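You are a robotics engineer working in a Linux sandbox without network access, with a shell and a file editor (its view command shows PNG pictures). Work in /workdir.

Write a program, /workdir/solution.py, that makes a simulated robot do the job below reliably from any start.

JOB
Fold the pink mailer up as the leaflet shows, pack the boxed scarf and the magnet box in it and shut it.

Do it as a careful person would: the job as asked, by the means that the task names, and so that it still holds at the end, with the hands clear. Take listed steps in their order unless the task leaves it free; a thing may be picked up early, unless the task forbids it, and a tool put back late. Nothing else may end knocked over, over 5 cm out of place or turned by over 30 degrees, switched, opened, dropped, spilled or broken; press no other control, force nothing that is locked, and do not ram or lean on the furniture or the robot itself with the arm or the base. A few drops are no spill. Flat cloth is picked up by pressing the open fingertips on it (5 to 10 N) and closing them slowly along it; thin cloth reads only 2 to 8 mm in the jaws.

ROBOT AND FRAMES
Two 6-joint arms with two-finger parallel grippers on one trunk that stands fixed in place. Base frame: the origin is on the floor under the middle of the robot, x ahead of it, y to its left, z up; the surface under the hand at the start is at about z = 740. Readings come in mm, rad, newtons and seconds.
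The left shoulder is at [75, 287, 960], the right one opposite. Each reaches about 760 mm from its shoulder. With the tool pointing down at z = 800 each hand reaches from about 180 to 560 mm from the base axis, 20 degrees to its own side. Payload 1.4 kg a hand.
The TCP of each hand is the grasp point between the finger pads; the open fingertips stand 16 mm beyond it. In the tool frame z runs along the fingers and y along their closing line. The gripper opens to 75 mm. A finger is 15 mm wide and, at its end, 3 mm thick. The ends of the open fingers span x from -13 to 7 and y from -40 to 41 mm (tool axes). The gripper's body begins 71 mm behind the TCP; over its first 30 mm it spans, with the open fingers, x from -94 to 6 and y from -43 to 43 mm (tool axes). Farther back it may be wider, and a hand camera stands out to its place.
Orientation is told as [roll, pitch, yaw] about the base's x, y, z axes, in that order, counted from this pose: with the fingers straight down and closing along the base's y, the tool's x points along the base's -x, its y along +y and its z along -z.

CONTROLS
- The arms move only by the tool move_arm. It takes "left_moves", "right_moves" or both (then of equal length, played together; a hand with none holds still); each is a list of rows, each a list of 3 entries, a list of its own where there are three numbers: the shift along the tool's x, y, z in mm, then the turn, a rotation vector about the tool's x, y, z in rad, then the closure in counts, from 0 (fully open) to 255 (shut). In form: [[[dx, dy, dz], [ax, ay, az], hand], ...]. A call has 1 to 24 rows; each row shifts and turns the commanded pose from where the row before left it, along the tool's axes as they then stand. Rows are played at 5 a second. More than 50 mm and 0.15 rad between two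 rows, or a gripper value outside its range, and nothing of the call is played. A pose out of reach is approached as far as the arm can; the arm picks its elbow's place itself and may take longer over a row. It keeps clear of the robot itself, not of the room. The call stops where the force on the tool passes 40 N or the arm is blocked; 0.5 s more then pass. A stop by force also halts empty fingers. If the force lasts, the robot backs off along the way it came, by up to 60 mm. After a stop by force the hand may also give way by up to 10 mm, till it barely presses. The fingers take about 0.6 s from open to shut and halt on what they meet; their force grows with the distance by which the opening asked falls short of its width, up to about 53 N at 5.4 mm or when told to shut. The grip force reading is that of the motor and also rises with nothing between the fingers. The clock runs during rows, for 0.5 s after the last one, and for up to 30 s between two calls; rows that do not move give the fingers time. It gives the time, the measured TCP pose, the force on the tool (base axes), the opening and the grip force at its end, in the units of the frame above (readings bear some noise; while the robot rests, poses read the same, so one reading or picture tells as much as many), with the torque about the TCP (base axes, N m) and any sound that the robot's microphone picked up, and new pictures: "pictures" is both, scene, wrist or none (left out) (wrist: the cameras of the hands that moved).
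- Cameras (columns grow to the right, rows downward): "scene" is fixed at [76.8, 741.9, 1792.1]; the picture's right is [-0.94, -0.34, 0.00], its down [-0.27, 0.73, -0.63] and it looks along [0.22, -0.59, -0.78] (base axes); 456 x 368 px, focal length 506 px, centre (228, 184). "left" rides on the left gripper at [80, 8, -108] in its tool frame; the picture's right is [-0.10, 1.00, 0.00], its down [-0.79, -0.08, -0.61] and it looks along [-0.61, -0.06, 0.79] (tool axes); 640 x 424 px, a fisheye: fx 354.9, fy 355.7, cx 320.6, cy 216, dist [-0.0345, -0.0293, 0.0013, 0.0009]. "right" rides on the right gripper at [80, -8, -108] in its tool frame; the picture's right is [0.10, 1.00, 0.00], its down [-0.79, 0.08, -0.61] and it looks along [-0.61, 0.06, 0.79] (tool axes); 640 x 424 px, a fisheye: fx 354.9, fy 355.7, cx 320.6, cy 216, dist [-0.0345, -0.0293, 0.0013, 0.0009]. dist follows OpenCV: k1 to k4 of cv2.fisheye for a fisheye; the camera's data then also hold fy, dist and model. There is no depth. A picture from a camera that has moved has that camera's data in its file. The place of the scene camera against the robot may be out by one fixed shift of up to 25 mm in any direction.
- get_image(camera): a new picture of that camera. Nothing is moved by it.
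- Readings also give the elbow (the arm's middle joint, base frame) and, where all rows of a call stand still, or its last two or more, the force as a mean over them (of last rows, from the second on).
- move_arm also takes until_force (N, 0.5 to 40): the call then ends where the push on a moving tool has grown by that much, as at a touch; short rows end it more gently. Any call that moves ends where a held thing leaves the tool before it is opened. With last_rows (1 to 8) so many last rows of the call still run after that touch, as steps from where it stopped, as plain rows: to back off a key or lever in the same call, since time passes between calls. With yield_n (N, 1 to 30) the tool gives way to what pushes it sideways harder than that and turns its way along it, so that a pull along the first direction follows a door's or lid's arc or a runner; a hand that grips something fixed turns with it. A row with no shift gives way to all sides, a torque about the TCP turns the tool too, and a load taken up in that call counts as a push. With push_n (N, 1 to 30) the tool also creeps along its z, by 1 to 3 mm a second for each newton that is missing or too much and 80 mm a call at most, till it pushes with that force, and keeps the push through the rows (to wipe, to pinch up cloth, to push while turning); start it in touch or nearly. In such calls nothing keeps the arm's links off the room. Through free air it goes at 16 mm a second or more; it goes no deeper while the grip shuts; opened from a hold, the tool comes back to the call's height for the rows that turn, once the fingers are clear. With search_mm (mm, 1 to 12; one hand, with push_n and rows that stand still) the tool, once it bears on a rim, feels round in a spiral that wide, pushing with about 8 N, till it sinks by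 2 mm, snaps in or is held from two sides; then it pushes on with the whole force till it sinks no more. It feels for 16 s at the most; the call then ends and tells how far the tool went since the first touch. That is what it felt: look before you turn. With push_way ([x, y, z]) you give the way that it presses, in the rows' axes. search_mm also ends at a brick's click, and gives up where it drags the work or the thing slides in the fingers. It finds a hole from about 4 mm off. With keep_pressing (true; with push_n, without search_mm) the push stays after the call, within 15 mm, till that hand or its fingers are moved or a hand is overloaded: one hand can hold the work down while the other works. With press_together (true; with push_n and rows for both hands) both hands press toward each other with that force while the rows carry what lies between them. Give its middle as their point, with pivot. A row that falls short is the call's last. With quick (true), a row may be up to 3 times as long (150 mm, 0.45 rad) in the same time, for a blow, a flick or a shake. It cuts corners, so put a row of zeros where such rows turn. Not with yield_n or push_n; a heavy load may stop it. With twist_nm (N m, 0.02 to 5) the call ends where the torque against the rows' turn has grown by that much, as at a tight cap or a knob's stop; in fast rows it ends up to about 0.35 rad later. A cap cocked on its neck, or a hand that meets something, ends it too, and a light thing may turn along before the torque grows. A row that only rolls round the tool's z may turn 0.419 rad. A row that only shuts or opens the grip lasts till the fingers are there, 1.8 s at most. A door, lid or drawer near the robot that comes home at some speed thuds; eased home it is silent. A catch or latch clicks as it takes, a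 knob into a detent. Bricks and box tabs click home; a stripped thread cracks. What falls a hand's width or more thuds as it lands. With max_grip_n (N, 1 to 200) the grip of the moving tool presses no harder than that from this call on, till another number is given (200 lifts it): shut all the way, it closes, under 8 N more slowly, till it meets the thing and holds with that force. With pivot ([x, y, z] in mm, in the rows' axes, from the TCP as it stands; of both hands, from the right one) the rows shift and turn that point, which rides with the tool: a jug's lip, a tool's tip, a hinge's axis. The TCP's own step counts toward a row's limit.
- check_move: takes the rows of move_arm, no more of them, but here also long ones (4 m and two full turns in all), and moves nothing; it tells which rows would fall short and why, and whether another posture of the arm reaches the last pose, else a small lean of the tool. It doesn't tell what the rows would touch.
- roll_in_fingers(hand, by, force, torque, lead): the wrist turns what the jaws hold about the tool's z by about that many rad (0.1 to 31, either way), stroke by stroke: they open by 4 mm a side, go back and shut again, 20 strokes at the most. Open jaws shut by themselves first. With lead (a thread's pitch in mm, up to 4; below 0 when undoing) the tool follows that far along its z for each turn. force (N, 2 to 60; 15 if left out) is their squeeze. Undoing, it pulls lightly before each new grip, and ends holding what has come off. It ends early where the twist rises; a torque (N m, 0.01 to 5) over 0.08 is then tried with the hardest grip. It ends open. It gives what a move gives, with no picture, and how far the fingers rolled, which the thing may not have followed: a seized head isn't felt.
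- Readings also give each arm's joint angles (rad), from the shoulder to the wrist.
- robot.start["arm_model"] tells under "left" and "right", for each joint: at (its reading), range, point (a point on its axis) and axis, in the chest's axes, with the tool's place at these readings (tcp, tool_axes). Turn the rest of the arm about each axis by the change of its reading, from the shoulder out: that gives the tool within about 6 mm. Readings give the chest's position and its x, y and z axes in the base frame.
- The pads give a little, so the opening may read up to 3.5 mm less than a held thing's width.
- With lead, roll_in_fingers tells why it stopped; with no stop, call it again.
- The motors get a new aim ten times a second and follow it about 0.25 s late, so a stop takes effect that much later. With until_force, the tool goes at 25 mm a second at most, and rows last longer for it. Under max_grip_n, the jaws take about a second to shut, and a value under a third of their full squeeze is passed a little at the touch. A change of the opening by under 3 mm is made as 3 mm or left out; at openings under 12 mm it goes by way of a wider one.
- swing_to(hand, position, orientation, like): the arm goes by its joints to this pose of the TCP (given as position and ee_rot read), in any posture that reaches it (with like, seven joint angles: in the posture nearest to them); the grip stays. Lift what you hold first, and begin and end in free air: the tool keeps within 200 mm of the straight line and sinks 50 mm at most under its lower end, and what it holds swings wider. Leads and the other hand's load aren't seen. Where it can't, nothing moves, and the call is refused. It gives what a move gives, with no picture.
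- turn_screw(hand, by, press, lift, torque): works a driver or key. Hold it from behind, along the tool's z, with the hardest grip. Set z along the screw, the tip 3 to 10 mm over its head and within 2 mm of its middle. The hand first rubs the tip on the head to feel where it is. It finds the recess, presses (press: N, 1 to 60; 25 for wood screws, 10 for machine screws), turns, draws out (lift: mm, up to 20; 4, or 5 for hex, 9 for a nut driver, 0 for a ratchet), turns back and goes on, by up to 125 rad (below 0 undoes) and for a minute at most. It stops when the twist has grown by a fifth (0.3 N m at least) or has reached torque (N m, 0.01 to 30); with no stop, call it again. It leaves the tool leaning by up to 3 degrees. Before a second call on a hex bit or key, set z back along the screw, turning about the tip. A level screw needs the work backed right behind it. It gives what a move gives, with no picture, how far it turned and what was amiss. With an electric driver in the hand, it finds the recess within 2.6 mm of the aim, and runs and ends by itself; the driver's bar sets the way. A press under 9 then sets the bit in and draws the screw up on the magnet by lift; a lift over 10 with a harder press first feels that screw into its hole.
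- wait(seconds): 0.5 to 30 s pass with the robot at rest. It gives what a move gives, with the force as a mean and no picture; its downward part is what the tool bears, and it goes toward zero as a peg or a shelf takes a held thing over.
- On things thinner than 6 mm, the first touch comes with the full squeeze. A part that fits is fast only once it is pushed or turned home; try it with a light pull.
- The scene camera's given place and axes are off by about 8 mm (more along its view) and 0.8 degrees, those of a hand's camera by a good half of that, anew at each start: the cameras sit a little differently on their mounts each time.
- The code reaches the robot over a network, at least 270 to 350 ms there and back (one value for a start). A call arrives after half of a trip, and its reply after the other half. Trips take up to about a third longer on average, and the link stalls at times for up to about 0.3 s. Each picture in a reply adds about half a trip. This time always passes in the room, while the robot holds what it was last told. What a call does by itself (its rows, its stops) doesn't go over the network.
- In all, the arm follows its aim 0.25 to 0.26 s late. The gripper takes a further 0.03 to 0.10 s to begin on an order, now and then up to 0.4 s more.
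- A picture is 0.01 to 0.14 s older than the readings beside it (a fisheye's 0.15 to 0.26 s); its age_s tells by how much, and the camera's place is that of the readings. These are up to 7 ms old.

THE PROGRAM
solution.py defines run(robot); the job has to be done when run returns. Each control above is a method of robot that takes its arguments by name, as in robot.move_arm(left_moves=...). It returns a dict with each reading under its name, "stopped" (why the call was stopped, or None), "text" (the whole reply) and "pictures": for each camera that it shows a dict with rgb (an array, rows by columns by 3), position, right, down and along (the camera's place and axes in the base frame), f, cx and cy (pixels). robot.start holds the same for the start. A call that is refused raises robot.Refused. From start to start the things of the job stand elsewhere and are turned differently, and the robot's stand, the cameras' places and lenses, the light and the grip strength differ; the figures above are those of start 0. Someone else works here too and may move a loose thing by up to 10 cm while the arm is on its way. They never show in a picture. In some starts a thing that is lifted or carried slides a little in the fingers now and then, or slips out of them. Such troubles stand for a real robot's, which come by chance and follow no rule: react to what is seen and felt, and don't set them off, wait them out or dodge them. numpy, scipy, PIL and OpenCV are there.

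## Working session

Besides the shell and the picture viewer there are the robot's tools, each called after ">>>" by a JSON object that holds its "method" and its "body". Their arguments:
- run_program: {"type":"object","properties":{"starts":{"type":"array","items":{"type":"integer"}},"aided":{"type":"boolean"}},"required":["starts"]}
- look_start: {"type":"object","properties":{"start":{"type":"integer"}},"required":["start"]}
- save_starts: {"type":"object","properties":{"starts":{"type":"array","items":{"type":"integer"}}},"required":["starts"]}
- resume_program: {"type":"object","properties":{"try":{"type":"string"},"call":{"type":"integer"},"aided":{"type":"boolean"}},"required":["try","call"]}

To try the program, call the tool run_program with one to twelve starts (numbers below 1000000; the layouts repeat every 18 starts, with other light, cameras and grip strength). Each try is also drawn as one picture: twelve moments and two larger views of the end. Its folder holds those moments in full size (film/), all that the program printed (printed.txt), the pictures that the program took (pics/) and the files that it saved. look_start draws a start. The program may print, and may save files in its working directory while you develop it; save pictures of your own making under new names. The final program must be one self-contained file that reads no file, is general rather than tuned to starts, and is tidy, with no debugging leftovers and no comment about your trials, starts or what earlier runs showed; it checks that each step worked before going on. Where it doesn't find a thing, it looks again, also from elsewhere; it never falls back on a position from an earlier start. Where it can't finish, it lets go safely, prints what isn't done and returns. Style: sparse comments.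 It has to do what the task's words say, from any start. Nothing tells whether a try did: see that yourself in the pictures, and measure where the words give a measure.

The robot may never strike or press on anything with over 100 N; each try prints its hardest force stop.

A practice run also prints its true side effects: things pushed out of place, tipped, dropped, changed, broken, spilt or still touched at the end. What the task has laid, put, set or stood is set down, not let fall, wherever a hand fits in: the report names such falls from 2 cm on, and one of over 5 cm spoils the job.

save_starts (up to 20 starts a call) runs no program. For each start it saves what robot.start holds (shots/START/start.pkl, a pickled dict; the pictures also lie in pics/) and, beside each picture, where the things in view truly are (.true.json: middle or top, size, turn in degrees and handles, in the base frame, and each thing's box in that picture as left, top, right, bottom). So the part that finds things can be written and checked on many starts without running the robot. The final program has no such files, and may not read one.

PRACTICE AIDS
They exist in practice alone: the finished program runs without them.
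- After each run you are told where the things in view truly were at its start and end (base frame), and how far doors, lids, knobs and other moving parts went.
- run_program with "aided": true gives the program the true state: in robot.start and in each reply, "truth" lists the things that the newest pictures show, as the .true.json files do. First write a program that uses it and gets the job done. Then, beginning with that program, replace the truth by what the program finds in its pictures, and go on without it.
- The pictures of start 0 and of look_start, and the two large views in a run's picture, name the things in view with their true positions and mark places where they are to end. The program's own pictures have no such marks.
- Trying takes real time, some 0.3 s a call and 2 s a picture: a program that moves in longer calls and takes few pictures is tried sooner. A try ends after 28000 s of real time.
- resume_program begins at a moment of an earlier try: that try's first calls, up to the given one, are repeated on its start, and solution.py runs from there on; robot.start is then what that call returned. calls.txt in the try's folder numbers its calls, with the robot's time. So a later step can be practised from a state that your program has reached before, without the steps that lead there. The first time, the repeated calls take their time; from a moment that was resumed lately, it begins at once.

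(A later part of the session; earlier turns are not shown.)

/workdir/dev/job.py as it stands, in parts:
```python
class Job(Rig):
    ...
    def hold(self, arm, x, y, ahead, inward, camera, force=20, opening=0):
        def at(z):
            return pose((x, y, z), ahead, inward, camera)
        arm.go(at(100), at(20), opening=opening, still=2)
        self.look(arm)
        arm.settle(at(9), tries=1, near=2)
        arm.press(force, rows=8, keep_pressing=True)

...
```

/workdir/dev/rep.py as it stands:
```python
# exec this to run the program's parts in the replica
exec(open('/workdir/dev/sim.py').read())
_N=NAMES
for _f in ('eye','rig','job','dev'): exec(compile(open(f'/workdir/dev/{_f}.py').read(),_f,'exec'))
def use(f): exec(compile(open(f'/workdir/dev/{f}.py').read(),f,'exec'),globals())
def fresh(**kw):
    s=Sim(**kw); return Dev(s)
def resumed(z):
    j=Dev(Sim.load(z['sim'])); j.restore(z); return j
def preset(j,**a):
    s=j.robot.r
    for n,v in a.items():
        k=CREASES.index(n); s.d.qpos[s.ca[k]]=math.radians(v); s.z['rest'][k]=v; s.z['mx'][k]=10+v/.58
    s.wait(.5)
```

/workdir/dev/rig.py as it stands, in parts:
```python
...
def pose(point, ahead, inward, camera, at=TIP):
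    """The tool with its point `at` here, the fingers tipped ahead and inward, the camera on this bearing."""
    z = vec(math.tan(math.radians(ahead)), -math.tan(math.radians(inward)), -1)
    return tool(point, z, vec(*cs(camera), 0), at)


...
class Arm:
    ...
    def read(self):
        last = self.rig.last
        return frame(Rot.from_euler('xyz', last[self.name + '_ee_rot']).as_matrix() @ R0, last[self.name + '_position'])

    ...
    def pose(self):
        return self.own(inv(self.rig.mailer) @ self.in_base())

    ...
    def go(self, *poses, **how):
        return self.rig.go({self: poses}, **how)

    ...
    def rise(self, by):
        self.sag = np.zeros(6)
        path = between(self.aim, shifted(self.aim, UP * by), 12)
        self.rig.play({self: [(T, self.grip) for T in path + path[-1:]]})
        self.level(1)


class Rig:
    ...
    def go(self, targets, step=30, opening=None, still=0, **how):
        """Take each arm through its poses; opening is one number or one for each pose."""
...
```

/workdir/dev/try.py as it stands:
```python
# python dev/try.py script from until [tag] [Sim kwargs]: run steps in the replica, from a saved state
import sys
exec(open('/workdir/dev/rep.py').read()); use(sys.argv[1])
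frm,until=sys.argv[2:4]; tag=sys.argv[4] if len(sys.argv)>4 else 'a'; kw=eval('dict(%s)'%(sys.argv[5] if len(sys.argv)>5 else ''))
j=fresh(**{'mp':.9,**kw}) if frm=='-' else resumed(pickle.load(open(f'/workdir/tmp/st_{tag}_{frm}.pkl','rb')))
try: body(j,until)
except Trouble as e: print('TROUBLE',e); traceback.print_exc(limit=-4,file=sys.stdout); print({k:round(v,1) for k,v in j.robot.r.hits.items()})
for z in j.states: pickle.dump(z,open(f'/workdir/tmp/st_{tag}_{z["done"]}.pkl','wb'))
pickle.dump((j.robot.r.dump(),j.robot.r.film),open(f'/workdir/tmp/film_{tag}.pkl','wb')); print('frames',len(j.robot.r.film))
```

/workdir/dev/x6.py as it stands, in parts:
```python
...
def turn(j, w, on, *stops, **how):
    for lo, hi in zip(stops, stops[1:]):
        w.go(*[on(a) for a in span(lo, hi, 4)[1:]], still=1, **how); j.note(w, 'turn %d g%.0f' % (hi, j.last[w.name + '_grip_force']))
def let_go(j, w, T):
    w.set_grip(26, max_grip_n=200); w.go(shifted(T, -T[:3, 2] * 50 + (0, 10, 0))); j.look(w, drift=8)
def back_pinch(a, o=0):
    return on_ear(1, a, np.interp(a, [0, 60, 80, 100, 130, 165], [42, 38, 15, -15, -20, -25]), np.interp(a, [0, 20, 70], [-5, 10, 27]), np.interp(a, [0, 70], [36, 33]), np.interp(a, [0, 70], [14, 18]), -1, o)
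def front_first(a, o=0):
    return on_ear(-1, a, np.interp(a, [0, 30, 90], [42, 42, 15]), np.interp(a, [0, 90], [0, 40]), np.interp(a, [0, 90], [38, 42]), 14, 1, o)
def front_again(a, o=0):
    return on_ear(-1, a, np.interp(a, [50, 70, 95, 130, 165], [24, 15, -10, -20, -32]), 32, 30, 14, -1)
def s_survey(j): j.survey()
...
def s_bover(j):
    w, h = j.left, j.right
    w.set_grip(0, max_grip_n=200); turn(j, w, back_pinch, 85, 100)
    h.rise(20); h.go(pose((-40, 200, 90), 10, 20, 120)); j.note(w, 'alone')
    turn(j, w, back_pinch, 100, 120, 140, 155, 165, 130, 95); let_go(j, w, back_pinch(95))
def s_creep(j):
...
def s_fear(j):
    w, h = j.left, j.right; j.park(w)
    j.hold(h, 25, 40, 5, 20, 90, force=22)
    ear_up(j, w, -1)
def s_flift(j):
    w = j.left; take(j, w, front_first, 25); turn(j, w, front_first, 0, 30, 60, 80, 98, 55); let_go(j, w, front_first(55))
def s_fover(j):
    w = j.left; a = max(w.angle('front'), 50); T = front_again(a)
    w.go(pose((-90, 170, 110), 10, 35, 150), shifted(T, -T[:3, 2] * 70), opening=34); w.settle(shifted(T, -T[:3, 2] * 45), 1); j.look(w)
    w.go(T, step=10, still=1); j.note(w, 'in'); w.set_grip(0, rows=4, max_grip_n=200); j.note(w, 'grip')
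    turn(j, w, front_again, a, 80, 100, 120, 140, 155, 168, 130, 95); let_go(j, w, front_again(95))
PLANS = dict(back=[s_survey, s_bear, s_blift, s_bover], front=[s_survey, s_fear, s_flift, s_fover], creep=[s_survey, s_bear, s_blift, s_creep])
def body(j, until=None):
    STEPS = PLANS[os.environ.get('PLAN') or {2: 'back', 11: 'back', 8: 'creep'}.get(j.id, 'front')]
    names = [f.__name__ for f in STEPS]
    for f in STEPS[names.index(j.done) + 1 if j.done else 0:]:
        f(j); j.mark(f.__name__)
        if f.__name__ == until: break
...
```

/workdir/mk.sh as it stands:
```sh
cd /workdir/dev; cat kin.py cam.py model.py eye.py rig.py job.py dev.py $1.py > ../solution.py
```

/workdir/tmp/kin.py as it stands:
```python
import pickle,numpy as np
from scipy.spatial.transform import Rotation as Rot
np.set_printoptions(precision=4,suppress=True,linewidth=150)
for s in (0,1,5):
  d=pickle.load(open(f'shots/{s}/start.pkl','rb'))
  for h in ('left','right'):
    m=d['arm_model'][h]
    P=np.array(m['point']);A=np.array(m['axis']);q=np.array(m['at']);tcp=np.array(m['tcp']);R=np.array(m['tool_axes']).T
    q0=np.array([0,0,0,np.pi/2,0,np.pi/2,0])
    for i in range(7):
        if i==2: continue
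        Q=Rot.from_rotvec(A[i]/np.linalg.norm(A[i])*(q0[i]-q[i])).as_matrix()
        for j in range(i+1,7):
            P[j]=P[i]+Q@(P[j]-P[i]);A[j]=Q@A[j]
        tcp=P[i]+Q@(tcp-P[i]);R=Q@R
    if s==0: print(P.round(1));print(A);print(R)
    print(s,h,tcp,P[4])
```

```bash
cd /workdir; python - <<'E'
s=open('dev/x6.py').read()
s=s.replace("np.interp(a, [0, 30, 90], [42, 42, 15]), np.interp(a, [0, 90], [0, 40])","np.interp(a, [0, 30, 70, 95], [42, 42, 25, 0]), np.interp(a, [0, 70], [0, 42])")
s=s.replace("j.hold(h, 25, 40, 5, 20, 90, force=22)","j.hold(h, 18, 25, 0, 22, 90, force=22)")
s=s.replace("0, 30, 60, 80, 98, 55); let_go(j, w, front_first(55))","0, 30, 60, 80, 100, 65); let_go(j, w, front_first(65))")
s=s.replace("[24, 15, -10, -20, -32]), 32, 30, 14, -1)","[24, 15, -10, -22, -38]), 32, 36, 14, -1)")
s=s.replace("turn(j, w, front_again, a, 80, 100, 120, 140, 155, 168, 130, 95)","turn(j, w, front_again, a, 80, 100, 120, 135, 145, 155, 165, 130, 95)")
s=s.replace("np.interp(a, [0, 20, 70], [-5, 10, 27])","np.interp(a, [0, 20, 55], [-5, 10, 27])")
s=s.replace("turn(j, w, back_pinch, 100, 120, 140, 155, 165, 130, 95)","turn(j, w, back_pinch, 100, 120, 135, 145, 155, 165, 130, 95)")
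s=s.replace("h.rise(20); h.go(pose((-40, 200, 90), 10, 20, 120))","h.rise(15); h.go(pose((-10, 130, 25), 5, 25, 90), pose((-40, 230, 90), 10, 20, 120))")
s=s.replace("{2: 'back', 11: 'back', 8: 'creep'}","{7: 'back', 4: 'back', 8: 'creep'}")
open('dev/x6.py','w').write(s)
E
(PLAN=back python dev/try.py x6 - s_bover a "at=(381,-130),mu=(.8,.45),mp=1.6" > tmp/a.txt 2>&1 &  PLAN=front python dev/try.py x6 - s_fover b "at=(431,-30),mu=(.8,.45),mp=1.6" > tmp/b.txt 2>&1; wait); cut -c1-200 tmp/a.txt tmp/b.txt | grep -v look; sh mk.sh x6
```

```text
=== s_survey call 4 t 4 
   hits 
   frame 8
 16 l pried tip [93.1 76.9 45.9] o 75.2 F [-15.6, 18.7, 3.1] bearL55 M [ 383. -131.] -1 tilt 0
=== s_bear call 19 t 26 bearL26
   hits r_finger_0:floor=24.3 l_finger_0:table=7.8 l_finger_0:bearL=7.1
   frame 86
 26 l in tip [89.5 84.9 19.8] o 35.9 F [-9.9, 6.4, 3.3] bearL39 M [ 383. -130.] -1 tilt 0
 28 l grip 26.0 tip [91.4 95.2 10.6] o 2.6 F [3.6, -0.0, 1.8] bearL43 M [ 383. -130.] -1 tilt 0
 29 l turn 30 g26 tip [83.3 96.9 25.9] o 2.5 F [9.1, -3.5, -2.6] back25 bearL42 M [ 385. -130.] -2 tilt 0
 30 l turn 60 g26 tip [64.7 99.4 35.8] o 2.5 F [7.7, -0.9, -1.0] back56 bearL41 M [ 385. -130.] -2 tilt 0
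 31 l turn 85 g26 tip [ 57.4 105.   34.1] o 2.5 F [-8.6, 2.8, 5.4] back83 lid-7 bearL12 wingL-7 M [ 385. -129.] -2 tilt 0
=== s_blift call 32 t 45 back83 lid-7 bearL12 wingL-7
   hits r_finger_0:floor=27.9 l_finger_0:bearL=27.4 l_finger_1:bearL=11.9 l_finger_2:wingL=2.0 l_cam:boxed scarf=7.0
   frame 149
 34 l turn 100 g53 tip [ 58.7 104.6  33.4] o 2.3 F [-2.4, 1.5, 0.4] back100 lid-12 bearL-12 wingL-22 M [ 386. -130.] -2 tilt 0
 36 l alone tip [ 51.4 101.1  35.8] o 2.3 F [-0.6, -0.6, 1.4] front2 back96 lid-10 bearL2 wingL-12 M [ 357. -116.] -18 tilt 2
 37 l turn 120 g53 tip [37.9 97.9 35.7] o 2.3 F [7.8, -2.2, -0.3] back116 lid-10 wingL-16 fearR2 outerR2 M [ 350. -120.] -19 tilt 2
 38 l turn 135 g47 tip [32.4 96.1 34.2] o 0 F [1.6, -0.9, 1.5] back131 lid-10 bearL-7 wingL-20 bearR-2 M [ 353. -128.] -17 tilt 2
 39 l turn 145 g53 tip [29.9 94.4 34.9] o 2.0 F [-0.6, 0.4, 7.9] front2 back138 lid-12 bearL-6 wingL-17 bearR-5 M [ 348. -130.] -24 tilt 2
 40 l turn 155 g53 tip [27.5 90.  38.1] o 2.8 F [1.0, 0.6, 13.3] front3 back142 lid-9 bearL-12 wingL-20 bearR-9 M [ 349. -136.] -23 tilt 3
 41 l turn 165 g53 tip [28.3 88.6 40.2] o 4.8 F [1.7, -0.3, 15.0] back143 lid-4 bearL-26 wingL-19 bearR-11 M [ 353. -140.] -18 tilt 0
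 42 l turn 130 g53 tip [40.7 96.9 37.6] o 2.1 F [-4.8, -0.0, 4.5] back129 lid-12 bearL2 wingL-9 M [ 348. -122.] -30 tilt 0
 43 l turn 95 g53 tip [58.6 94.7 47.1] o 2.2 F [4.2, -2.8, 6.0] back97 lid-3 bearL13 topL2 wingL-4 M [ 361. -128.] -22 tilt 2
=== s_bover call 47 t 67 back77 bearL2
   hits r_finger_0:floor=28.4 l_finger_2:wingL=8.1 l_finger_0:bearL=80.0 l_finger_1:bearL=31.6 l_cam:boxed scarf=6.7 r_w2:tuck=1.2 r_rail:lid=2.5 r_rail:wingR=1.7 l_rail:wingL=78.4 l_finger_0:wingL=8.
   frame 219
frames 219
=== s_survey call 4 t 4 
   hits 
   frame 8
 17 l pried tip [-70.5  84.9  37.2] o 74.7 F [-7.6, 16.8, -3.4] fearL45 M [431. -30.] 0 tilt 0
=== s_fear call 20 t 27 fearL21
   hits r_finger_0:floor=14.5 l_finger_0:table=9.1 l_finger_0:fearL=7.6 l_finger_2:right_fing1_2=7.4 r_rail:left_fing-1_2=7.7
   frame 86
 27 l in tip [-92.6  85.   19.3] o 36.0 F [-6.0, 5.1, 4.7] fearL39 M [432. -29.] 0 tilt 0
 29 l grip 26.1 tip [-90.9  94.8  10.3] o 2.6 F [0.1, 0.8, 2.5] fearL43 M [432. -29.] 0 tilt 0
 30 l turn 30 g26 tip [-82.7  95.3  24.1] o 2.5 F [-5.0, -2.6, -2.9] front22 back2 fearL44 M [432. -25.] 3 tilt 2
 31 l turn 60 g26 tip [-68.1  97.6  33.8] o 2.4 F [0.6, -1.7, -7.8] front53 fearL33 bearR3 outerR3 wingR2 M [430. -25.] 4 tilt 3
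 32 l turn 80 g26 tip [-59.3 102.3  34.9] o 2.5 F [-1.3, 3.2, -1.0] front74 back2 fearL20 outerL-4 topL-2 innerL-2 fearR-4 bearR3 outerR3 wingR2 M [431. -25.] 4 tilt 4
 33 l turn 100 g26 tip [-52.4 106.4  29.6] o 2.5 F [-12.6, 7.4, -0.8] front98 fearL4 outerL-5 topL-3 innerL-2 fearR-5 bearR3 outerR3 wingR2 M [435. -24.] 3 tilt 4
 34 l turn 65 g26 tip [-57.5 103.5  26.8] o 2.6 F [9.7, -2.0, -10.6] front61 back3 fearL31 M [433. -24.] 3 tilt 3
=== s_flift call 38 t 52 front51 fearL21
   hits r_finger_0:floor=22.9 l_finger_0:fearL=14.2 l_finger_1:fearL=21.0 l_finger_2:innerL=0.9
   frame 166
 44 l in tip [-74.8  99.5  31.4] o 34.1 F [-4.6, 5.3, 7.2] front51 fearL21 M [434. -24.] 3 tilt 0
 45 l grip tip [-69.9  97.3  34.4] o 0.2 F [-0.9, 1.6, 3.6] front50 fearL24 M [441. -21.] 4 tilt 0
   ! 46 stopped in row 2 (left) by force
 46 l turn 80 g29 tip [-69.2  97.3  36. ] o 0 F [-1.2, 2.8, 2.6] front55 fearL22 M [440. -18.] 5 tilt 0
   ! 47 stopped in row 6 (left) by force
 47 l turn 100 g53 tip [-47.5  97.6  41.1] o 0 F [-0.4, 2.6, 1.7] front83 fearL2 M [449. -18.] 6 tilt 0
   ! 48 stopped in row 5 (left) by force
 48 l turn 120 g53 tip [-30.1  94.   42.2] o 0 F [0.6, -0.1, 1.4] front99 fearL-8 M [459. -14.] 9 tilt 0
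 49 l turn 135 g51 tip [-37.6  94.3  30.2] o 0 F [-2.4, -1.7, 4.6] front133 fearL-13 fearR-2 M [445.  -9.] 18 tilt 0
 50 l turn 145 g53 tip [-32.6  94.3  26. ] o 0 F [-2.3, -1.4, 5.6] front141 fearL-20 fearR-7 M [447. -11.] 17 tilt 0
   ! 51 stopped in row 1 (left) by force
 51 l turn 155 g53 tip [-30.9  93.   27.1] o 0 F [-1.5, -0.5, 2.9] front139 fearL-19 fearR-6 M [448. -13.] 16 tilt 0
 52 l turn 165 g53 tip [-23.   95.2  28.7] o 5.3 F [-11.4, 5.5, 17.4] front147 fearL-36 fearR-21 M [450. -13.] 14 tilt 0
   ! 53 stopped in row 2 (left) by force
 53 l turn 130 g53 tip [-21.2  93.6  31.8] o 3.7 F [-1.0, 0.9, 3.9] front143 fearL-30 fearR-10 M [450. -15.] 15 tilt 0
   ! 54 stopped in row 14 (left) by force
 54 l turn 95 g53 tip [-55.5  91.1  43.6] o 0 F [-0.1, 1.8, 1.5] front101 fearL6 M [447.  -9.] 20 tilt 0
=== s_fover call 58 t 82 front80 fearL-8
   hits r_finger_0:floor=65.8 l_finger_0:fearL=223.2 l_finger_1:fearL=132.5 r_finger_2:front=26.9 l_finger_0:front=216.7 r_finger_1:front=33.8
   frame 257
frames 257
```

```bash
cd /workdir; sed -i 's/j.hold(h, 18, 25, 0, 22, 90, force=22)/j.hold(h, 22, 45, 0, 22, 90, force=22)/' dev/x6.py; sh mk.sh x6
```

```text
(no output)
```

>>> {"method": "run_program", "body": {"starts": [2,5,7,8], "aided": true}}

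```text
start 2: the program ran to its end; ended at 116 s after 81 calls; force stops 0; side effects: mailer is still touched; picture: runs/017_start2/film.png
truly, at the start (base frame, mm): pink mailer middle [381.0, -30.0, 741.0], turned -90.0 degrees; boxed scarf middle [441.0, 331.0, 749.0], turned -101.0 degrees; pink mailer inside top [385.0, -30.0, 743.0], turned -90.0 degrees; magnet box middle [411.0, -353.0, 748.0], turned -110.0 degrees; pink mailer right front ear middle [298.0, -139.0, 741.0], turned to -0.0 degrees (shut 90.0, open 0.0); pink mailer left front ear middle [298.0, 79.0, 741.0], turned to -0.0 degrees (shut 90.0, open 0.0); pink mailer left wall top middle [381.0, 123.0, 741.0], turned to 0.0 degrees (shut 90.0, open 0.0); pink mailer left inner wall middle [381.0, 156.0, 741.0], turned to 0.0 degrees (shut 90.0, open 0.0); pink mailer left outer wall middle [381.0, 89.0, 741.0], turned to -0.0 degrees (shut 90.0, open 0.0); pink mailer right outer wall middle [381.0, -149.0, 741.0], turned to -0.0 degrees (shut 90.0, open 0.0); pink mailer right wall top middle [381.0, -183.0, 741.0], turned to 0.0 degrees (shut 90.0, open 0.0); pink mailer right inner wall middle [381.0, -216.0, 741.0], turned to 0.0 degrees (shut 90.0, open 0.0); pink mailer front wall middle [297.0, -30.0, 741.0], turned to 0.0 degrees (shut 90.0, open 0.0); pink mailer left back ear middle [464.0, 79.0, 741.0], turned to 0.0 degrees (shut 90.0, open 0.0); pink mailer right back ear middle [464.0, -139.0, 741.0], turned to 0.0 degrees (shut 90.0, open 0.0); pink mailer back wall middle [466.0, -30.0, 741.0], turned to -0.0 degrees (shut 90.0, open 0.0)
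truly, at the end (base frame, mm): pink mailer middle [388.0, -26.0, 741.0], turned -88.0 degrees; boxed scarf middle [441.0, 331.0, 749.0], turned -101.0 degrees; pink mailer inside top [392.0, -26.0, 743.0], turned -88.0 degrees; magnet box middle [411.0, -353.0, 748.0], turned -110.0 degrees; pink mailer left front ear middle [326.0, 80.0, 771.0], turned to -8.5 degrees (shut 90.0, open 0.0); pink mailer right outer wall middle [393.0, -145.0, 742.0], turned to 0.1 degrees (shut 90.0, open 0.0); pink mailer back wall middle [473.0, -23.0, 742.0], turned to 0.1 degrees (shut 90.0, open 0.0); pink mailer right back ear middle [475.0, -132.0, 742.0], turned to 1.3 degrees (shut 90.0, open 0.0); pink mailer left wall top middle [382.0, 127.0, 742.0], turned to -0.0 degrees (shut 90.0, open 0.0); pink mailer front wall middle [333.0, -28.0, 772.0], turned to 88.4 degrees (shut 90.0, open 0.0); pink mailer left inner wall middle [381.0, 160.0, 742.0], turned to -0.0 degrees (shut 90.0, open 0.0); pink mailer left outer wall middle [384.0, 93.0, 742.0], turned to 0.4 degrees (shut 90.0, open 0.0); pink mailer right front ear middle [328.0, -135.0, 770.0], turned to -24.7 degrees (shut 90.0, open 0.0); pink mailer right wall top middle [394.0, -179.0, 742.0], turned to -0.0 degrees (shut 90.0, open 0.0); pink mailer right inner wall middle [395.0, -212.0, 742.0], turned to -0.0 degrees (shut 90.0, open 0.0); pink mailer lid middle [556.0, -20.0, 742.0], turned to -0.1 degrees (shut 90.0, open 0.0)
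truly, parts that move: pink mailer right front ear turns from 90 (shut) to 0 (open) degrees: -0 at the start, -52.3 to -0 on the way, -24.7 at the end; pink mailer left front ear turns from 90 (shut) to 0 (open) degrees: -0 at the start, -40.6 to 47.8 on the way, -8.5 at the end; pink mailer left wall top turns from 90 (shut) to 0 (open) degrees: 0 at the start, 0 to 0 on the way, -0 at the end; pink mailer left inner wall turns from 90 (shut) to 0 (open) degrees: 0 at the start, 0 to 0 on the way, -0 at the end; pink mailer left outer wall turns from 90 (shut) to 0 (open) degrees: -0 at the start, -0 to 0.5 on the way, 0.4 at the end; pink mailer right outer wall turns from 90 (shut) to 0 (open) degrees: -0 at the start, -0 to 2.4 on the way, 0.1 at the end; pink mailer right wall top turns from 90 (shut) to 0 (open) degrees: 0 at the start, 0 to 0 on the way, -0 at the end; pink mailer right inner wall turns from 90 (shut) to 0 (open) degrees: 0 at the start, 0 to 0 on the way, -0 at the end

start 5: the program ran to its end; ended at 121 s after 82 calls; force stops 0; side effects: mailer is still touched; picture: runs/017_start5/film.png
truly, at the start (base frame, mm): pink mailer middle [431.0, -30.0, 741.0], turned -90.0 degrees; boxed scarf middle [502.0, 302.0, 749.0], turned -113.0 degrees; pink mailer inside top [435.0, -30.0, 743.0], turned -90.0 degrees; magnet box middle [461.0, -352.0, 748.0], turned -89.0 degrees; pink mailer right front ear middle [348.0, -139.0, 741.0], turned to -0.0 degrees (shut 90.0, open 0.0); pink mailer front wall middle [347.0, -30.0, 741.0], turned to 0.0 degrees (shut 90.0, open 0.0); pink mailer right outer wall middle [431.0, -149.0, 741.0], turned to -0.0 degrees (shut 90.0, open 0.0); pink mailer right wall top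 middle [431.0, -183.0, 741.0], turned to 0.0 degrees (shut 90.0, open 0.0); pink mailer right inner wall middle [431.0, -216.0, 741.0], turned to 0.0 degrees (shut 90.0, open 0.0); pink mailer right back ear middle [514.0, -138.0, 741.0], turned to 0.0 degrees (shut 90.0, open 0.0); pink mailer left front ear middle [348.0, 79.0, 741.0], turned to -0.0 degrees (shut 90.0, open 0.0); pink mailer back wall middle [516.0, -30.0, 741.0], turned to -0.0 degrees (shut 90.0, open 0.0); pink mailer left outer wall middle [431.0, 89.0, 741.0], turned to -0.0 degrees (shut 90.0, open 0.0); pink mailer left wall top middle [431.0, 123.0, 741.0], turned to 0.0 degrees (shut 90.0, open 0.0); pink mailer left back ear middle [514.0, 79.0, 741.0], turned to 0.0 degrees (shut 90.0, open 0.0); pink mailer right lid wing middle [599.0, -129.0, 741.0], turned to 0.0 degrees (shut 90.0, open 0.0)
truly, at the end (base frame, mm): pink mailer middle [438.0, -27.0, 741.0], turned -86.0 degrees; boxed scarf middle [502.0, 302.0, 749.0], turned -113.0 degrees; pink mailer inside top [442.0, -27.0, 743.0], turned -86.0 degrees; magnet box middle [461.0, -352.0, 748.0], turned -89.0 degrees; pink mailer right outer wall middle [446.0, -146.0, 741.0], turned to 0.0 degrees (shut 90.0, open 0.0); pink mailer left front ear middle [373.0, 77.0, 771.0], turned to -8.8 degrees (shut 90.0, open 0.0); pink mailer back wall middle [523.0, -21.0, 741.0], turned to 0.0 degrees (shut 90.0, open 0.0); pink mailer left inner wall middle [426.0, 159.0, 742.0], turned to -0.0 degrees (shut 90.0, open 0.0); pink mailer left wall top middle [428.0, 125.0, 742.0], turned to -0.0 degrees (shut 90.0, open 0.0); pink mailer right back ear middle [528.0, -130.0, 742.0], turned to 1.3 degrees (shut 90.0, open 0.0);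 pink mailer front wall middle [384.0, -31.0, 772.0], turned to 88.9 degrees (shut 90.0, open 0.0); pink mailer left outer wall middle [430.0, 92.0, 742.0], turned to 0.4 degrees (shut 90.0, open 0.0); pink mailer right front ear middle [381.0, -138.0, 770.0], turned to -25.9 degrees (shut 90.0, open 0.0); pink mailer right wall top middle [448.0, -180.0, 742.0], turned to -0.0 degrees (shut 90.0, open 0.0); pink mailer right inner wall middle [451.0, -213.0, 742.0], turned to -0.0 degrees (shut 90.0, open 0.0); pink mailer right lid wing middle [612.0, -115.0, 742.0], turned to 1.2 degrees (shut 90.0, open 0.0)
truly, parts that move: pink mailer right front ear turns from 90 (shut) to 0 (open) degrees: -0 at the start, -54.8 to -0 on the way, -25.9 at the end; pink mailer front wall turns from 90 (shut) to 0 (open) degrees: 0 at the start, 0 to 154.1 on the way, 88.9 at the end; pink mailer right outer wall turns from 90 (shut) to 0 (open) degrees: -0 at the start, -0 to 1.9 on the way, 0 at the end; pink mailer right wall top turns from 90 (shut) to 0 (open) degrees: 0 at the start, 0 to 0 on the way, -0 at the end; pink mailer right inner wall turns from 90 (shut) to 0 (open) degrees: 0 at the start, 0 to 0 on the way, -0 at the end; pink mailer right back ear turns from 90 (shut) to 0 (open) degrees: 0 at the start, 0 to 1.5 on the way, 1.3 at the end; pink mailer left front ear turns from 90 (shut) to 0 (open) degrees: -0 at the start, -41.3 to 47.4 on the way, -8.8 at the end; pink mailer back wall turns from 90 (shut) to 0 (open) degrees: -0 at the start, -0 to 0.7 on the way, 0 at the end

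start 7: the program ran to its end; ended at 97 s after 68 calls; force stops 0; side effects: none; picture: runs/017_start7/film.png
truly, at the start (base frame, mm): pink mailer middle [381.0, -130.0, 741.0], turned -90.0 degrees; boxed scarf middle [431.0, 229.0, 749.0], turned -64.0 degrees; pink mailer inside top [385.0, -130.0, 743.0], turned -90.0 degrees; magnet box middle [430.0, -450.0, 748.0], turned -90.0 degrees; pink mailer left front ear middle [298.0, -21.0, 741.0], turned to -0.0 degrees (shut 90.0, open 0.0); pink mailer right inner wall middle [381.0, -316.0, 741.0], turned to 0.0 degrees (shut 90.0, open 0.0); pink mailer right wall top middle [381.0, -283.0, 741.0], turned to 0.0 degrees (shut 90.0, open 0.0); pink mailer right outer wall middle [381.0, -249.0, 741.0], turned to -0.0 degrees (shut 90.0, open 0.0); pink mailer right front ear middle [298.0, -239.0, 741.0], turned to -0.0 degrees (shut 90.0, open 0.0); pink mailer left wall top middle [381.0, 23.0, 741.0], turned to 0.0 degrees (shut 90.0, open 0.0); pink mailer left inner wall middle [381.0, 56.0, 741.0], turned to 0.0 degrees (shut 90.0, open 0.0); pink mailer left outer wall middle [381.0, -11.0, 741.0], turned to -0.0 degrees (shut 90.0, open 0.0); pink mailer right back ear middle [464.0, -239.0, 741.0], turned to 0.0 degrees (shut 90.0, open 0.0); pink mailer front wall middle [297.0, -130.0, 741.0], turned to 0.0 degrees (shut 90.0, open 0.0); pink mailer left back ear middle [464.0, -21.0, 741.0], turned to 0.0 degrees (shut 90.0, open 0.0); pink mailer back wall middle [466.0, -130.0, 741.0], turned to -0.0 degrees (shut 90.0, open 0.0)
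truly, at the end (base frame, mm): pink mailer middle [397.0, -146.0, 742.0], turned -79.0 degrees; boxed scarf middle [431.0, 229.0, 749.0], turned -64.0 degrees; pink mailer inside top [401.0, -146.0, 743.0], turned -79.0 degrees; magnet box middle [430.0, -450.0, 748.0], turned -90.0 degrees; pink mailer left back ear middle [433.0, -29.0, 770.0], turned to -4.0 degrees (shut 90.0, open 0.0); pink mailer left lid wing middle [441.0, -37.0, 855.0], turned to -2.1 degrees (shut 90.0, open 0.0); pink mailer left inner wall middle [362.0, 37.0, 742.0], turned to 0.0 degrees (shut 90.0, open 0.0); pink mailer left wall top middle [368.0, 4.0, 741.0], turned to 0.0 degrees (shut 90.0, open 0.0); pink mailer left outer wall middle [374.0, -29.0, 742.0], turned to -0.0 degrees (shut 90.0, open 0.0); pink mailer right front ear middle [335.0, -269.0, 744.0], turned to 1.4 degrees (shut 90.0, open 0.0); pink mailer right inner wall middle [431.0, -329.0, 743.0], turned to -0.0 degrees (shut 90.0, open 0.0); pink mailer right wall top middle [425.0, -296.0, 742.0], turned to 1.0 degrees (shut 90.0, open 0.0); pink mailer right outer wall middle [419.0, -263.0, 742.0], turned to 0.6 degrees (shut 90.0, open 0.0); pink mailer back wall middle [452.0, -136.0, 772.0], turned to 85.6 degrees (shut 90.0, open 0.0); pink mailer left front ear middle [295.0, -55.0, 744.0], turned to 1.2 degrees (shut 90.0, open 0.0); pink mailer lid middle [459.0, -134.0, 855.0], turned to -1.0 degrees (shut 90.0, open 0.0)
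truly, parts that move: pink mailer left front ear turns from 90 (shut) to 0 (open) degrees: -0 at the start, -0 to 7 on the way, 1.2 at the end; pink mailer right inner wall turns from 90 (shut) to 0 (open) degrees: 0 at the start, 0 to 0 on the way, -0 at the end; pink mailer right wall top turns from 90 (shut) to 0 (open) degrees: 0 at the start, 0 to 2.4 on the way, 1 at the end; pink mailer right outer wall turns from 90 (shut) to 0 (open) degrees: -0 at the start, -0 to 2.9 on the way, 0.6 at the end; pink mailer right front ear turns from 90 (shut) to 0 (open) degrees: -0 at the start, -0 to 2.8 on the way, 1.4 at the end; pink mailer left wall top turns from 90 (shut) to 0 (open) degrees: 0 at the start, 0 to 0 on the way, 0 at the end; pink mailer left inner wall turns from 90 (shut) to 0 (open) degrees: 0 at the start, 0 to 0 on the way, 0 at the end; pink mailer left outer wall turns from 90 (shut) to 0 (open) degrees: -0 at the start, -0.1 to 8.4 on the way, -0 at the end

start 8: the program ran to its end; ended at 369 s after 66 calls; force stops 0; side effects: mailer is still touched; picture: runs/017_start8/film.png
truly, at the start (base frame, mm): pink mailer middle [331.0, -80.0, 741.0], turned -90.0 degrees; boxed scarf middle [367.0, 272.0, 749.0], turned -107.0 degrees; pink mailer inside top [335.0, -80.0, 743.0], turned -90.0 degrees; magnet box middle [370.0, -406.0, 748.0], turned -70.0 degrees; pink mailer right wall top middle [331.0, -233.0, 741.0], turned to 0.0 degrees (shut 90.0, open 0.0); pink mailer right outer wall middle [331.0, -199.0, 741.0], turned to -0.0 degrees (shut 90.0, open 0.0); pink mailer left front ear middle [248.0, 29.0, 741.0], turned to -0.0 degrees (shut 90.0, open 0.0); pink mailer right inner wall middle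 [331.0, -266.0, 741.0], turned to 0.0 degrees (shut 90.0, open 0.0); pink mailer left outer wall middle [331.0, 39.0, 741.0], turned to -0.0 degrees (shut 90.0, open 0.0); pink mailer left wall top middle [331.0, 73.0, 741.0], turned to 0.0 degrees (shut 90.0, open 0.0); pink mailer left inner wall middle [331.0, 106.0, 741.0], turned to 0.0 degrees (shut 90.0, open 0.0); pink mailer right front ear middle [248.0, -189.0, 741.0], turned to -0.0 degrees (shut 90.0, open 0.0); pink mailer right back ear middle [414.0, -189.0, 741.0], turned to 0.0 degrees (shut 90.0, open 0.0); pink mailer front wall middle [247.0, -80.0, 741.0], turned to 0.0 degrees (shut 90.0, open 0.0); pink mailer left back ear middle [414.0, 29.0, 741.0], turned to 0.0 degrees (shut 90.0, open 0.0); pink mailer back wall middle [416.0, -80.0, 741.0], turned to -0.0 degrees (shut 90.0, open 0.0)
truly, at the end (base frame, mm): pink mailer middle [336.0, -77.0, 741.0], turned -91.0 degrees; boxed scarf middle [367.0, 272.0, 749.0], turned -107.0 degrees; pink mailer inside top [340.0, -77.0, 743.0], turned -91.0 degrees; magnet box middle [370.0, -406.0, 748.0], turned -70.0 degrees; pink mailer right outer wall middle [334.0, -196.0, 742.0], turned to 0.8 degrees (shut 90.0, open 0.0); pink mailer left back ear middle [407.0, 30.0, 767.0], turned to 13.5 degrees (shut 90.0, open 0.0); pink mailer left wall top middle [337.0, 76.0, 742.0], turned to -0.0 degrees (shut 90.0, open 0.0); pink mailer left inner wall middle [338.0, 109.0, 742.0], turned to -0.0 degrees (shut 90.0, open 0.0); pink mailer left outer wall middle [337.0, 42.0, 742.0], turned to 0.0 degrees (shut 90.0, open 0.0); pink mailer right front ear middle [251.0, -185.0, 742.0], turned to 1.2 degrees (shut 90.0, open 0.0); pink mailer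 front wall middle [251.0, -76.0, 742.0], turned to 0.1 degrees (shut 90.0, open 0.0); pink mailer right back ear middle [408.0, -187.0, 763.0], turned to 0.0 degrees (shut 90.0, open 0.0); pink mailer back wall middle [411.0, -78.0, 764.0], turned to 47.1 degrees (shut 90.0, open 0.0); pink mailer right wall top middle [334.0, -230.0, 742.0], turned to -0.0 degrees (shut 90.0, open 0.0); pink mailer left lid wing middle [469.0, 21.0, 824.0], turned to -1.4 degrees (shut 90.0, open 0.0); pink mailer right inner wall middle [334.0, -263.0, 743.0], turned to -0.0 degrees (shut 90.0, open 0.0)
truly, parts that move: pink mailer right wall top turns from 90 (shut) to 0 (open) degrees: 0 at the start, 0 to 0 on the way, -0 at the end; pink mailer right outer wall turns from 90 (shut) to 0 (open) degrees: -0 at the start, -0 to 2 on the way, 0.8 at the end; pink mailer left front ear turns from 90 (shut) to 0 (open) degrees: -0 at the start, -0 to -0 on the way, 0 at the end; pink mailer right inner wall turns from 90 (shut) to 0 (open) degrees: 0 at the start, 0 to 0 on the way, -0 at the end; pink mailer left outer wall turns from 90 (shut) to 0 (open) degrees: -0 at the start, -0.1 to -0 on the way, 0 at the end; pink mailer left wall top turns from 90 (shut) to 0 (open) degrees: 0 at the start, 0 to 0 on the way, -0 at the end; pink mailer left inner wall turns from 90 (shut) to 0 (open) degrees: 0 at the start, 0 to 0 on the way, -0 at the end; pink mailer right front ear turns from 90 (shut) to 0 (open) degrees: -0 at the start, -0 to 1.4 on the way, 1.2 at the end
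```

```bash
cd /workdir; for s in 2 7 8; do echo "## $s"; cut -c1-200 runs/017_start$s/out.txt; done
```

```text
## 2
 7 l look 318/345 tip [-28.5 119.8 104.3] moved [ 3.   7.3 -5.9]  M [381.0, -30.0] 0 tilt 0
 8 r look 330/348 tip [-31.1 111.  109.1] moved [-0.  -1.3 -0.9]  M [381.0, -30.0] 0 tilt 0
=== s_survey call 9 t 10 
 12 r look 224/222 tip [20.2 47.4 21.6] moved [-1.4  0.7 -0.5]  M [381.0, -30.0] 0 tilt 0
 17 l look 215/282 tip [-68.9 107.1  20. ] moved [3.5 2.2 1.6]  M [381.0, -30.0] 0 tilt 0
 22 l pried tip [-73.7  79.5  41.8] o 75.1 F [0.7, 4.2, -1.1] fearL48 M [381.0, -30.0] 0 tilt 0
 24 l look 258/300 tip [-71.8 114.1  44.5] moved [-0.7 -0.6 -1.4] fearL21 M [381.0, -30.0] 0 tilt 0
=== s_fear call 25 t 37 fearL21
 29 l look 160/202 tip [-92.9 131.8  25.3] moved [-0.3 -4.7  3.9] fearL21 M [381.0, -30.0] 0 tilt 0
 33 l in tip [-93.1  85.2  21.4] o 36.2 F [-0.5, 1.5, 2.4] fearL36 M [381.0, -30.0] 0 tilt 0
 36 l grip 25.4 tip [-91.1  95.6  11.9] o 2.3 F [0.0, 0.0, 1.1] fearL42 M [381.0, -29.0] 0 tilt 0
 38 l turn 30 g30 tip [-82.9  96.4  25.5] o 3.1 F [1.1, -4.4, -9.3] fearL42 front19 M [381.0, -29.0] 0 tilt 0
 40 l turn 60 g23 tip [-66.4  98.7  37.9] o 3.1 F [-0.8, -0.6, -6.9] fearL30 outerR2 front52 M [381.0, -29.0] 0 tilt 1
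 42 l turn 80 g22 tip [-55.6 101.   40.1] o 2.7 F [-0.3, -0.3, 1.2] fearL16 outerR2 front75 bearR2 M [381.0, -29.0] 0 tilt 2
 44 l turn 100 g20 tip [-45.5 103.2  36.4] o 2.5 F [-3.3, 2.1, 1.0] outerR2 front98 bearR2 M [382.0, -28.0] 0 tilt 1
 46 l turn 65 g21 tip [-56.2 101.4  34.5] o 2.5 F [4.3, -1.9, -6.1] fearL26 front66 M [383.0, -28.0] -1 tilt 0
 49 l look 216/233 tip [-64.9 141.9  70.6] moved [-8.3 -2.5 -1.7] fearL16 front50 M [383.0, -28.0] -1 tilt 0
=== s_flift call 50 t 72 fearL16 front50
 55 l look 185/217 tip [-75.1 131.6  60. ] moved [ 1.1 -1.  -1.2] fearL16 front50 M [383.0, -27.0] -1 tilt 0
 57 l in tip [-74.6  99.1  32.2] o 34.6 F [-1.5, 3.0, 3.5] fearL16 front50 M [383.0, -27.0] -1 tilt 0
 59 l grip tip [-72.4  99.1  33. ] o 2.0 F [-3.0, 1.8, -0.1] fearL24 front50 M [383.0, -27.0] -1 tilt 0
 61 l turn 80 g60 tip [-60.7 100.6  35.6] o 2.0 F [-2.2, 3.6, 2.2] fearL6 front80 M [383.0, -27.0] 0 tilt 0
 63 l turn 100 g60 tip [-53.3 100.   35.4] o 2.0 F [-6.0, 5.0, 2.6] fearL-12 front100 M [383.0, -27.0] 0 tilt 0
 65 l turn 120 g60 tip [-42.1 101.1  31.7] o 2.0 F [-5.9, 2.9, 1.5] fearL-19 front120 M [384.0, -27.0] -1 tilt 0
 67 l turn 135 g60 tip [-35.4 100.4  27.1] o 2.0 F [-6.1, 4.2, 3.7] fearL-25 front135 M [384.0, -27.0] -1 tilt 0
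 69 l turn 145 g60 tip [-31.2 100.2  24. ] o 2.0 F [-6.2, 4.3, 5.0] fearR-21 fearL-29 front144 M [384.0, -27.0] -1 tilt 0
 71 l turn 155 g60 tip [-26.  100.8  21.6] o 2.3 F [-8.8, 5.7, 10.9] fearR-43 fearL-34 front151 M [386.0, -26.0] -2 tilt 0
 73 l turn 165 g60 tip [-26.3  99.6  23. ] o 4.3 F [-7.9, 6.7, 15.4] fearR-52 fearL-41 front153 back2 M [386.0, -26.0] -2 tilt 2
 75 l turn 130 g60 tip [-37.6 101.   28.9] o 2.0 F [4.3, 1.2, 2.8] fearR-25 fearL-20 front129 M [388.0, -26.0] 2 tilt 0
 77 l turn 95 g60 tip [-53.5 100.5  35.4] o 2.0 F [3.3, -0.8, 0.0] fearR-25 fearL-8 front95 M [388.0, -26.0] 2 tilt 0
 80 l look 260/316 tip [-52.4 150.1  62.2] moved [-2.4 -1.8  0.9] fearR-25 fearL-8 front88 M [388.0, -26.0] 2 tilt 0
=== s_fover call 81 t 116 fearR-25 fearL-8 front88
## 7
 7 l look 349/368 tip [-28.9 114.7 104.8] moved [ 2.1  2.6 -4.8]  M [381.0, -130.0] 0 tilt 0
 8 r look 280/376 tip [-28.9 111.3 109.9] moved [1.8 0.2 0.4]  M [381.0, -130.0] 0 tilt 0
=== s_survey call 9 t 10 
 12 r look 229/244 tip [-9.8 52.  20. ] moved [-3.  -0.8 -0.6]  M [381.0, -130.0] 0 tilt 0
 17 l look 208/211 tip [ 89.2 110.1  24.9] moved [2.3 3.2 1.5]  M [381.0, -130.0] 0 tilt 0
 23 l pried tip [87.5 77.5 45.9] o 75.0 F [-9.9, 11.4, 2.5] bearL51 M [381.0, -130.0] 0 tilt 0
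 25 l look 208/209 tip [ 85.8 115.6  45.1] moved [-0.6  0.3 -1.5] bearL23 M [381.0, -130.0] 0 tilt 0
=== s_bear call 26 t 40 bearL23
 30 l look 212/231 tip [ 89.9 137.3  24.5] moved [ 0.5 -0.   3.2] bearL23 M [381.0, -130.0] 0 tilt 0
 34 l in tip [87.8 84.3 20.3] o 35.9 F [-7.5, 3.8, 2.7] bearL37 M [381.0, -130.0] 0 tilt 0
 37 l grip 27.4 tip [89.6 94.7 10.6] o 2.5 F [3.1, -1.9, 1.4] bearL42 M [382.0, -130.0] 0 tilt 0
 39 l turn 30 g26 tip [82.6 94.9 24.2] o 2.9 F [8.2, -6.1, -6.5] bearL43 back21 M [383.0, -129.0] -1 tilt 0
 41 l turn 60 g26 tip [64.  97.6 34.9] o 2.7 F [7.8, -2.7, -3.2] bearL41 back54 M [383.0, -129.0] -1 tilt 0
 43 l turn 85 g24 tip [ 57.3 103.1  35.4] o 2.5 F [-4.6, 2.7, 2.4] outerR2 bearL10 back83 wingL-15 M [383.0, -129.0] -1 tilt 1
=== s_blift call 44 t 66 outerR2 bearL10 back83 wingL-15
   ! 46 the right forearm leant on something, up to 10 N
 47 l turn 100 g53 tip [ 56.4 100.3  43.1] o 2.5 F [2.1, 2.9, -0.1] topR2 outerR3 fearR3 bearL-8 back94 wingL-13 M [383.0, -129.0] -1 tilt 4
   ! 48 the right forearm leant on something, up to 9 N
   ! 49 the right forearm leant on something, up to 6 N
 50 l alone tip [51.7 97.1 41.9] o 2.1 F [0.9, 0.2, 3.5] outerR3 fearR2 bearL-15 back101 wingL-2 M [381.0, -136.0] 1 tilt 3
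 52 l turn 120 g53 tip [33.7 98.3 33.5] o 2.1 F [3.6, -1.6, -1.4] outerR3 bearL-25 back120 wingL-2 M [380.0, -140.0] 7 tilt 1
 54 l turn 135 g52 tip [28.3 98.6 29.4] o 2.1 F [2.6, -1.1, 0.0] outerR3 bearL-25 back135 wingL-2 M [381.0, -139.0] 6 tilt 0
 56 l turn 145 g53 tip [24.6 95.6 30.7] o 2.1 F [-1.3, 1.7, 5.5] bearL-24 back142 wingL-2 M [379.0, -141.0] 4 tilt 3
 58 l turn 155 g52 tip [21.3 89.4 35.7] o 2.3 F [-1.1, 2.8, 11.4] bearL-22 back147 wingL-2 M [377.0, -146.0] 2 tilt 8
 60 l turn 165 g53 tip [19.8 81.9 45.9] o 2.5 F [-1.6, 3.8, 15.1] fearL7 outerL8 bearL-27 back149 wingL-2 M [381.0, -156.0] 3 tilt 18
 62 l turn 130 g53 tip [ 41.9 101.8  30.8] o 2.1 F [0.7, -1.7, -2.3] bearL-26 back133 wingL-2 M [397.0, -137.0] 8 tilt 0
 64 l turn 95 g53 tip [50.5 98.3 37.9] o 2.1 F [-0.7, 0.4, -0.6] outerR2 bearL-21 back97 wingL-2 M [395.0, -146.0] 12 tilt 2
 67 l look 112/345 tip [ 67.9 158.5  51.9] moved [ 5.3  1.3 -0.8] front3 bearL-4 back86 wingL-2 M [397.0, -146.0] 11 tilt 0
=== s_bover call 68 t 97 front3 bearL-4 back86 wingL-2
## 8
 7 l look 352/370 tip [-29.7 112.3 108.6] moved [ 0.4  1.7 -1.3]  M [331.0, -80.0] 0 tilt 0
 8 r look 281/338 tip [-29.3 111.5 108.8] moved [ 0.9  0.4 -0.7]  M [331.0, -80.0] 0 tilt 0
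=== s_survey call 9 t 9 
 12 r look 174/222 tip [-7.  52.5 20.7] moved [-2.5  0.6  0.1]  M [331.0, -80.0] 0 tilt 0
 17 l look 230/234 tip [ 89.6 107.2  23.7] moved [1.  2.4 0.8]  M [331.0, -80.0] 0 tilt 0
 23 l pried tip [87.4 81.1 42.4] o 75.1 F [3.7, 3.0, -0.7] bearL45 M [331.0, -80.0] 0 tilt 0
 25 l look 227/230 tip [ 87.  114.9  45.7] moved [-1.1 -0.7 -1. ] bearL19 M [331.0, -80.0] 0 tilt 0
=== s_bear call 26 t 39 bearL19
 30 l look 182/243 tip [ 91.8 135.1  24.4] moved [ 0.7 -1.9  1. ] bearL19 M [331.0, -80.0] 0 tilt 0
 34 l in tip [88.4 85.7 19.8] o 36.0 F [-3.4, 2.2, 3.1] bearL34 M [331.0, -80.0] 0 tilt 0
 37 l grip 24.7 tip [91.5 94.9 11.6] o 2.3 F [-1.7, 1.1, 2.1] bearL42 M [332.0, -80.0] 0 tilt 0
 39 l turn 30 g29 tip [84.8 95.5 24.9] o 3.2 F [7.4, -4.9, -6.7] bearL42 back20 M [332.0, -79.0] 0 tilt 0
 41 l turn 60 g22 tip [64.8 98.2 36.2] o 3.1 F [5.7, -2.0, -3.0] bearL40 back52 M [332.0, -79.0] 0 tilt 0
 43 l turn 85 g21 tip [ 56.6 104.3  35.7] o 2.5 F [-3.2, 0.9, 1.8] bearL10 back82 wingL-8 M [332.0, -79.0] 0 tilt 1
=== s_blift call 44 t 64 bearL10 back82 wingL-8
 46 l turn 92 g20 tip [ 56.1 103.6  37.5] o 2.5 F [-1.6, 0.0, 1.3] outerR2 back89 wingL-10 M [333.0, -79.0] 0 tilt 1
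 47 l wait tip [ 56.1 103.6  37.5] o 2.5 F [-1.6, 0.0, 1.3] outerR2 back90 wingL-10 M [333.0, -79.0] -1 tilt 1
 48 l wait tip [ 56.1 103.6  37.5] o 2.5 F [-1.6, 0.0, 1.3] outerR2 back90 wingL-10 M [333.0, -78.0] -1 tilt 1
 49 l wait tip [ 56.1 103.6  37.5] o 2.5 F [-1.6, 0.0, 1.3] outerR2 back90 wingL-10 M [334.0, -78.0] -1 tilt 1
 50 l wait tip [ 56.1 103.6  37.5] o 2.5 F [-1.6, 0.0, 1.3] outerR2 back90 wingL-10 M [334.0, -78.0] -1 tilt 1
 51 l wait tip [ 56.1 103.6  37.5] o 2.5 F [-1.6, 0.0, 1.3] outerR2 back90 wingL-10 M [334.0, -78.0] -1 tilt 1
 52 l wait tip [ 56.1 103.6  37.5] o 2.5 F [-1.6, 0.0, 1.3] outerR2 back90 wingL-10 M [334.0, -78.0] -1 tilt 1
 53 l wait tip [ 56.1 103.6  37.5] o 2.5 F [-1.6, 0.0, 1.3] outerR2 back90 wingL-9 M [335.0, -78.0] -1 tilt 1
 54 l wait tip [ 56.1 103.6  37.5] o 2.5 F [-1.6, 0.0, 1.3] outerR2 back91 wingL-9 M [335.0, -78.0] -1 tilt 1
 56 l turn 75 g21 tip [ 58.6 103.4  35.1] o 2.5 F [3.9, -0.5, -0.2] bearL22 back76 M [335.0, -78.0] -1 tilt 0
 59 l look 318/360 tip [ 47.7 153.6  60.2] moved [-8.1  0.5 -0.8] bearL14 back47 M [335.0, -78.0] -1 tilt 0
 61 l wait tip [ 47.7 153.6  60.2] o 25.6 F [3.0, -0.7, -3.1] bearL14 back47 M [335.0, -78.0] -1 tilt 0
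 63 l wait tip [ 47.7 153.6  60.2] o 25.6 F [3.0, -0.7, -3.1] bearL14 back47 M [335.0, -77.0] -1 tilt 0
 65 l wait tip [ 47.7 153.6  60.2] o 25.6 F [3.0, -0.7, -3.1] bearL14 back47 M [336.0, -77.0] -1 tilt 0
=== s_creep call 66 t 368 bearL14 back47
```

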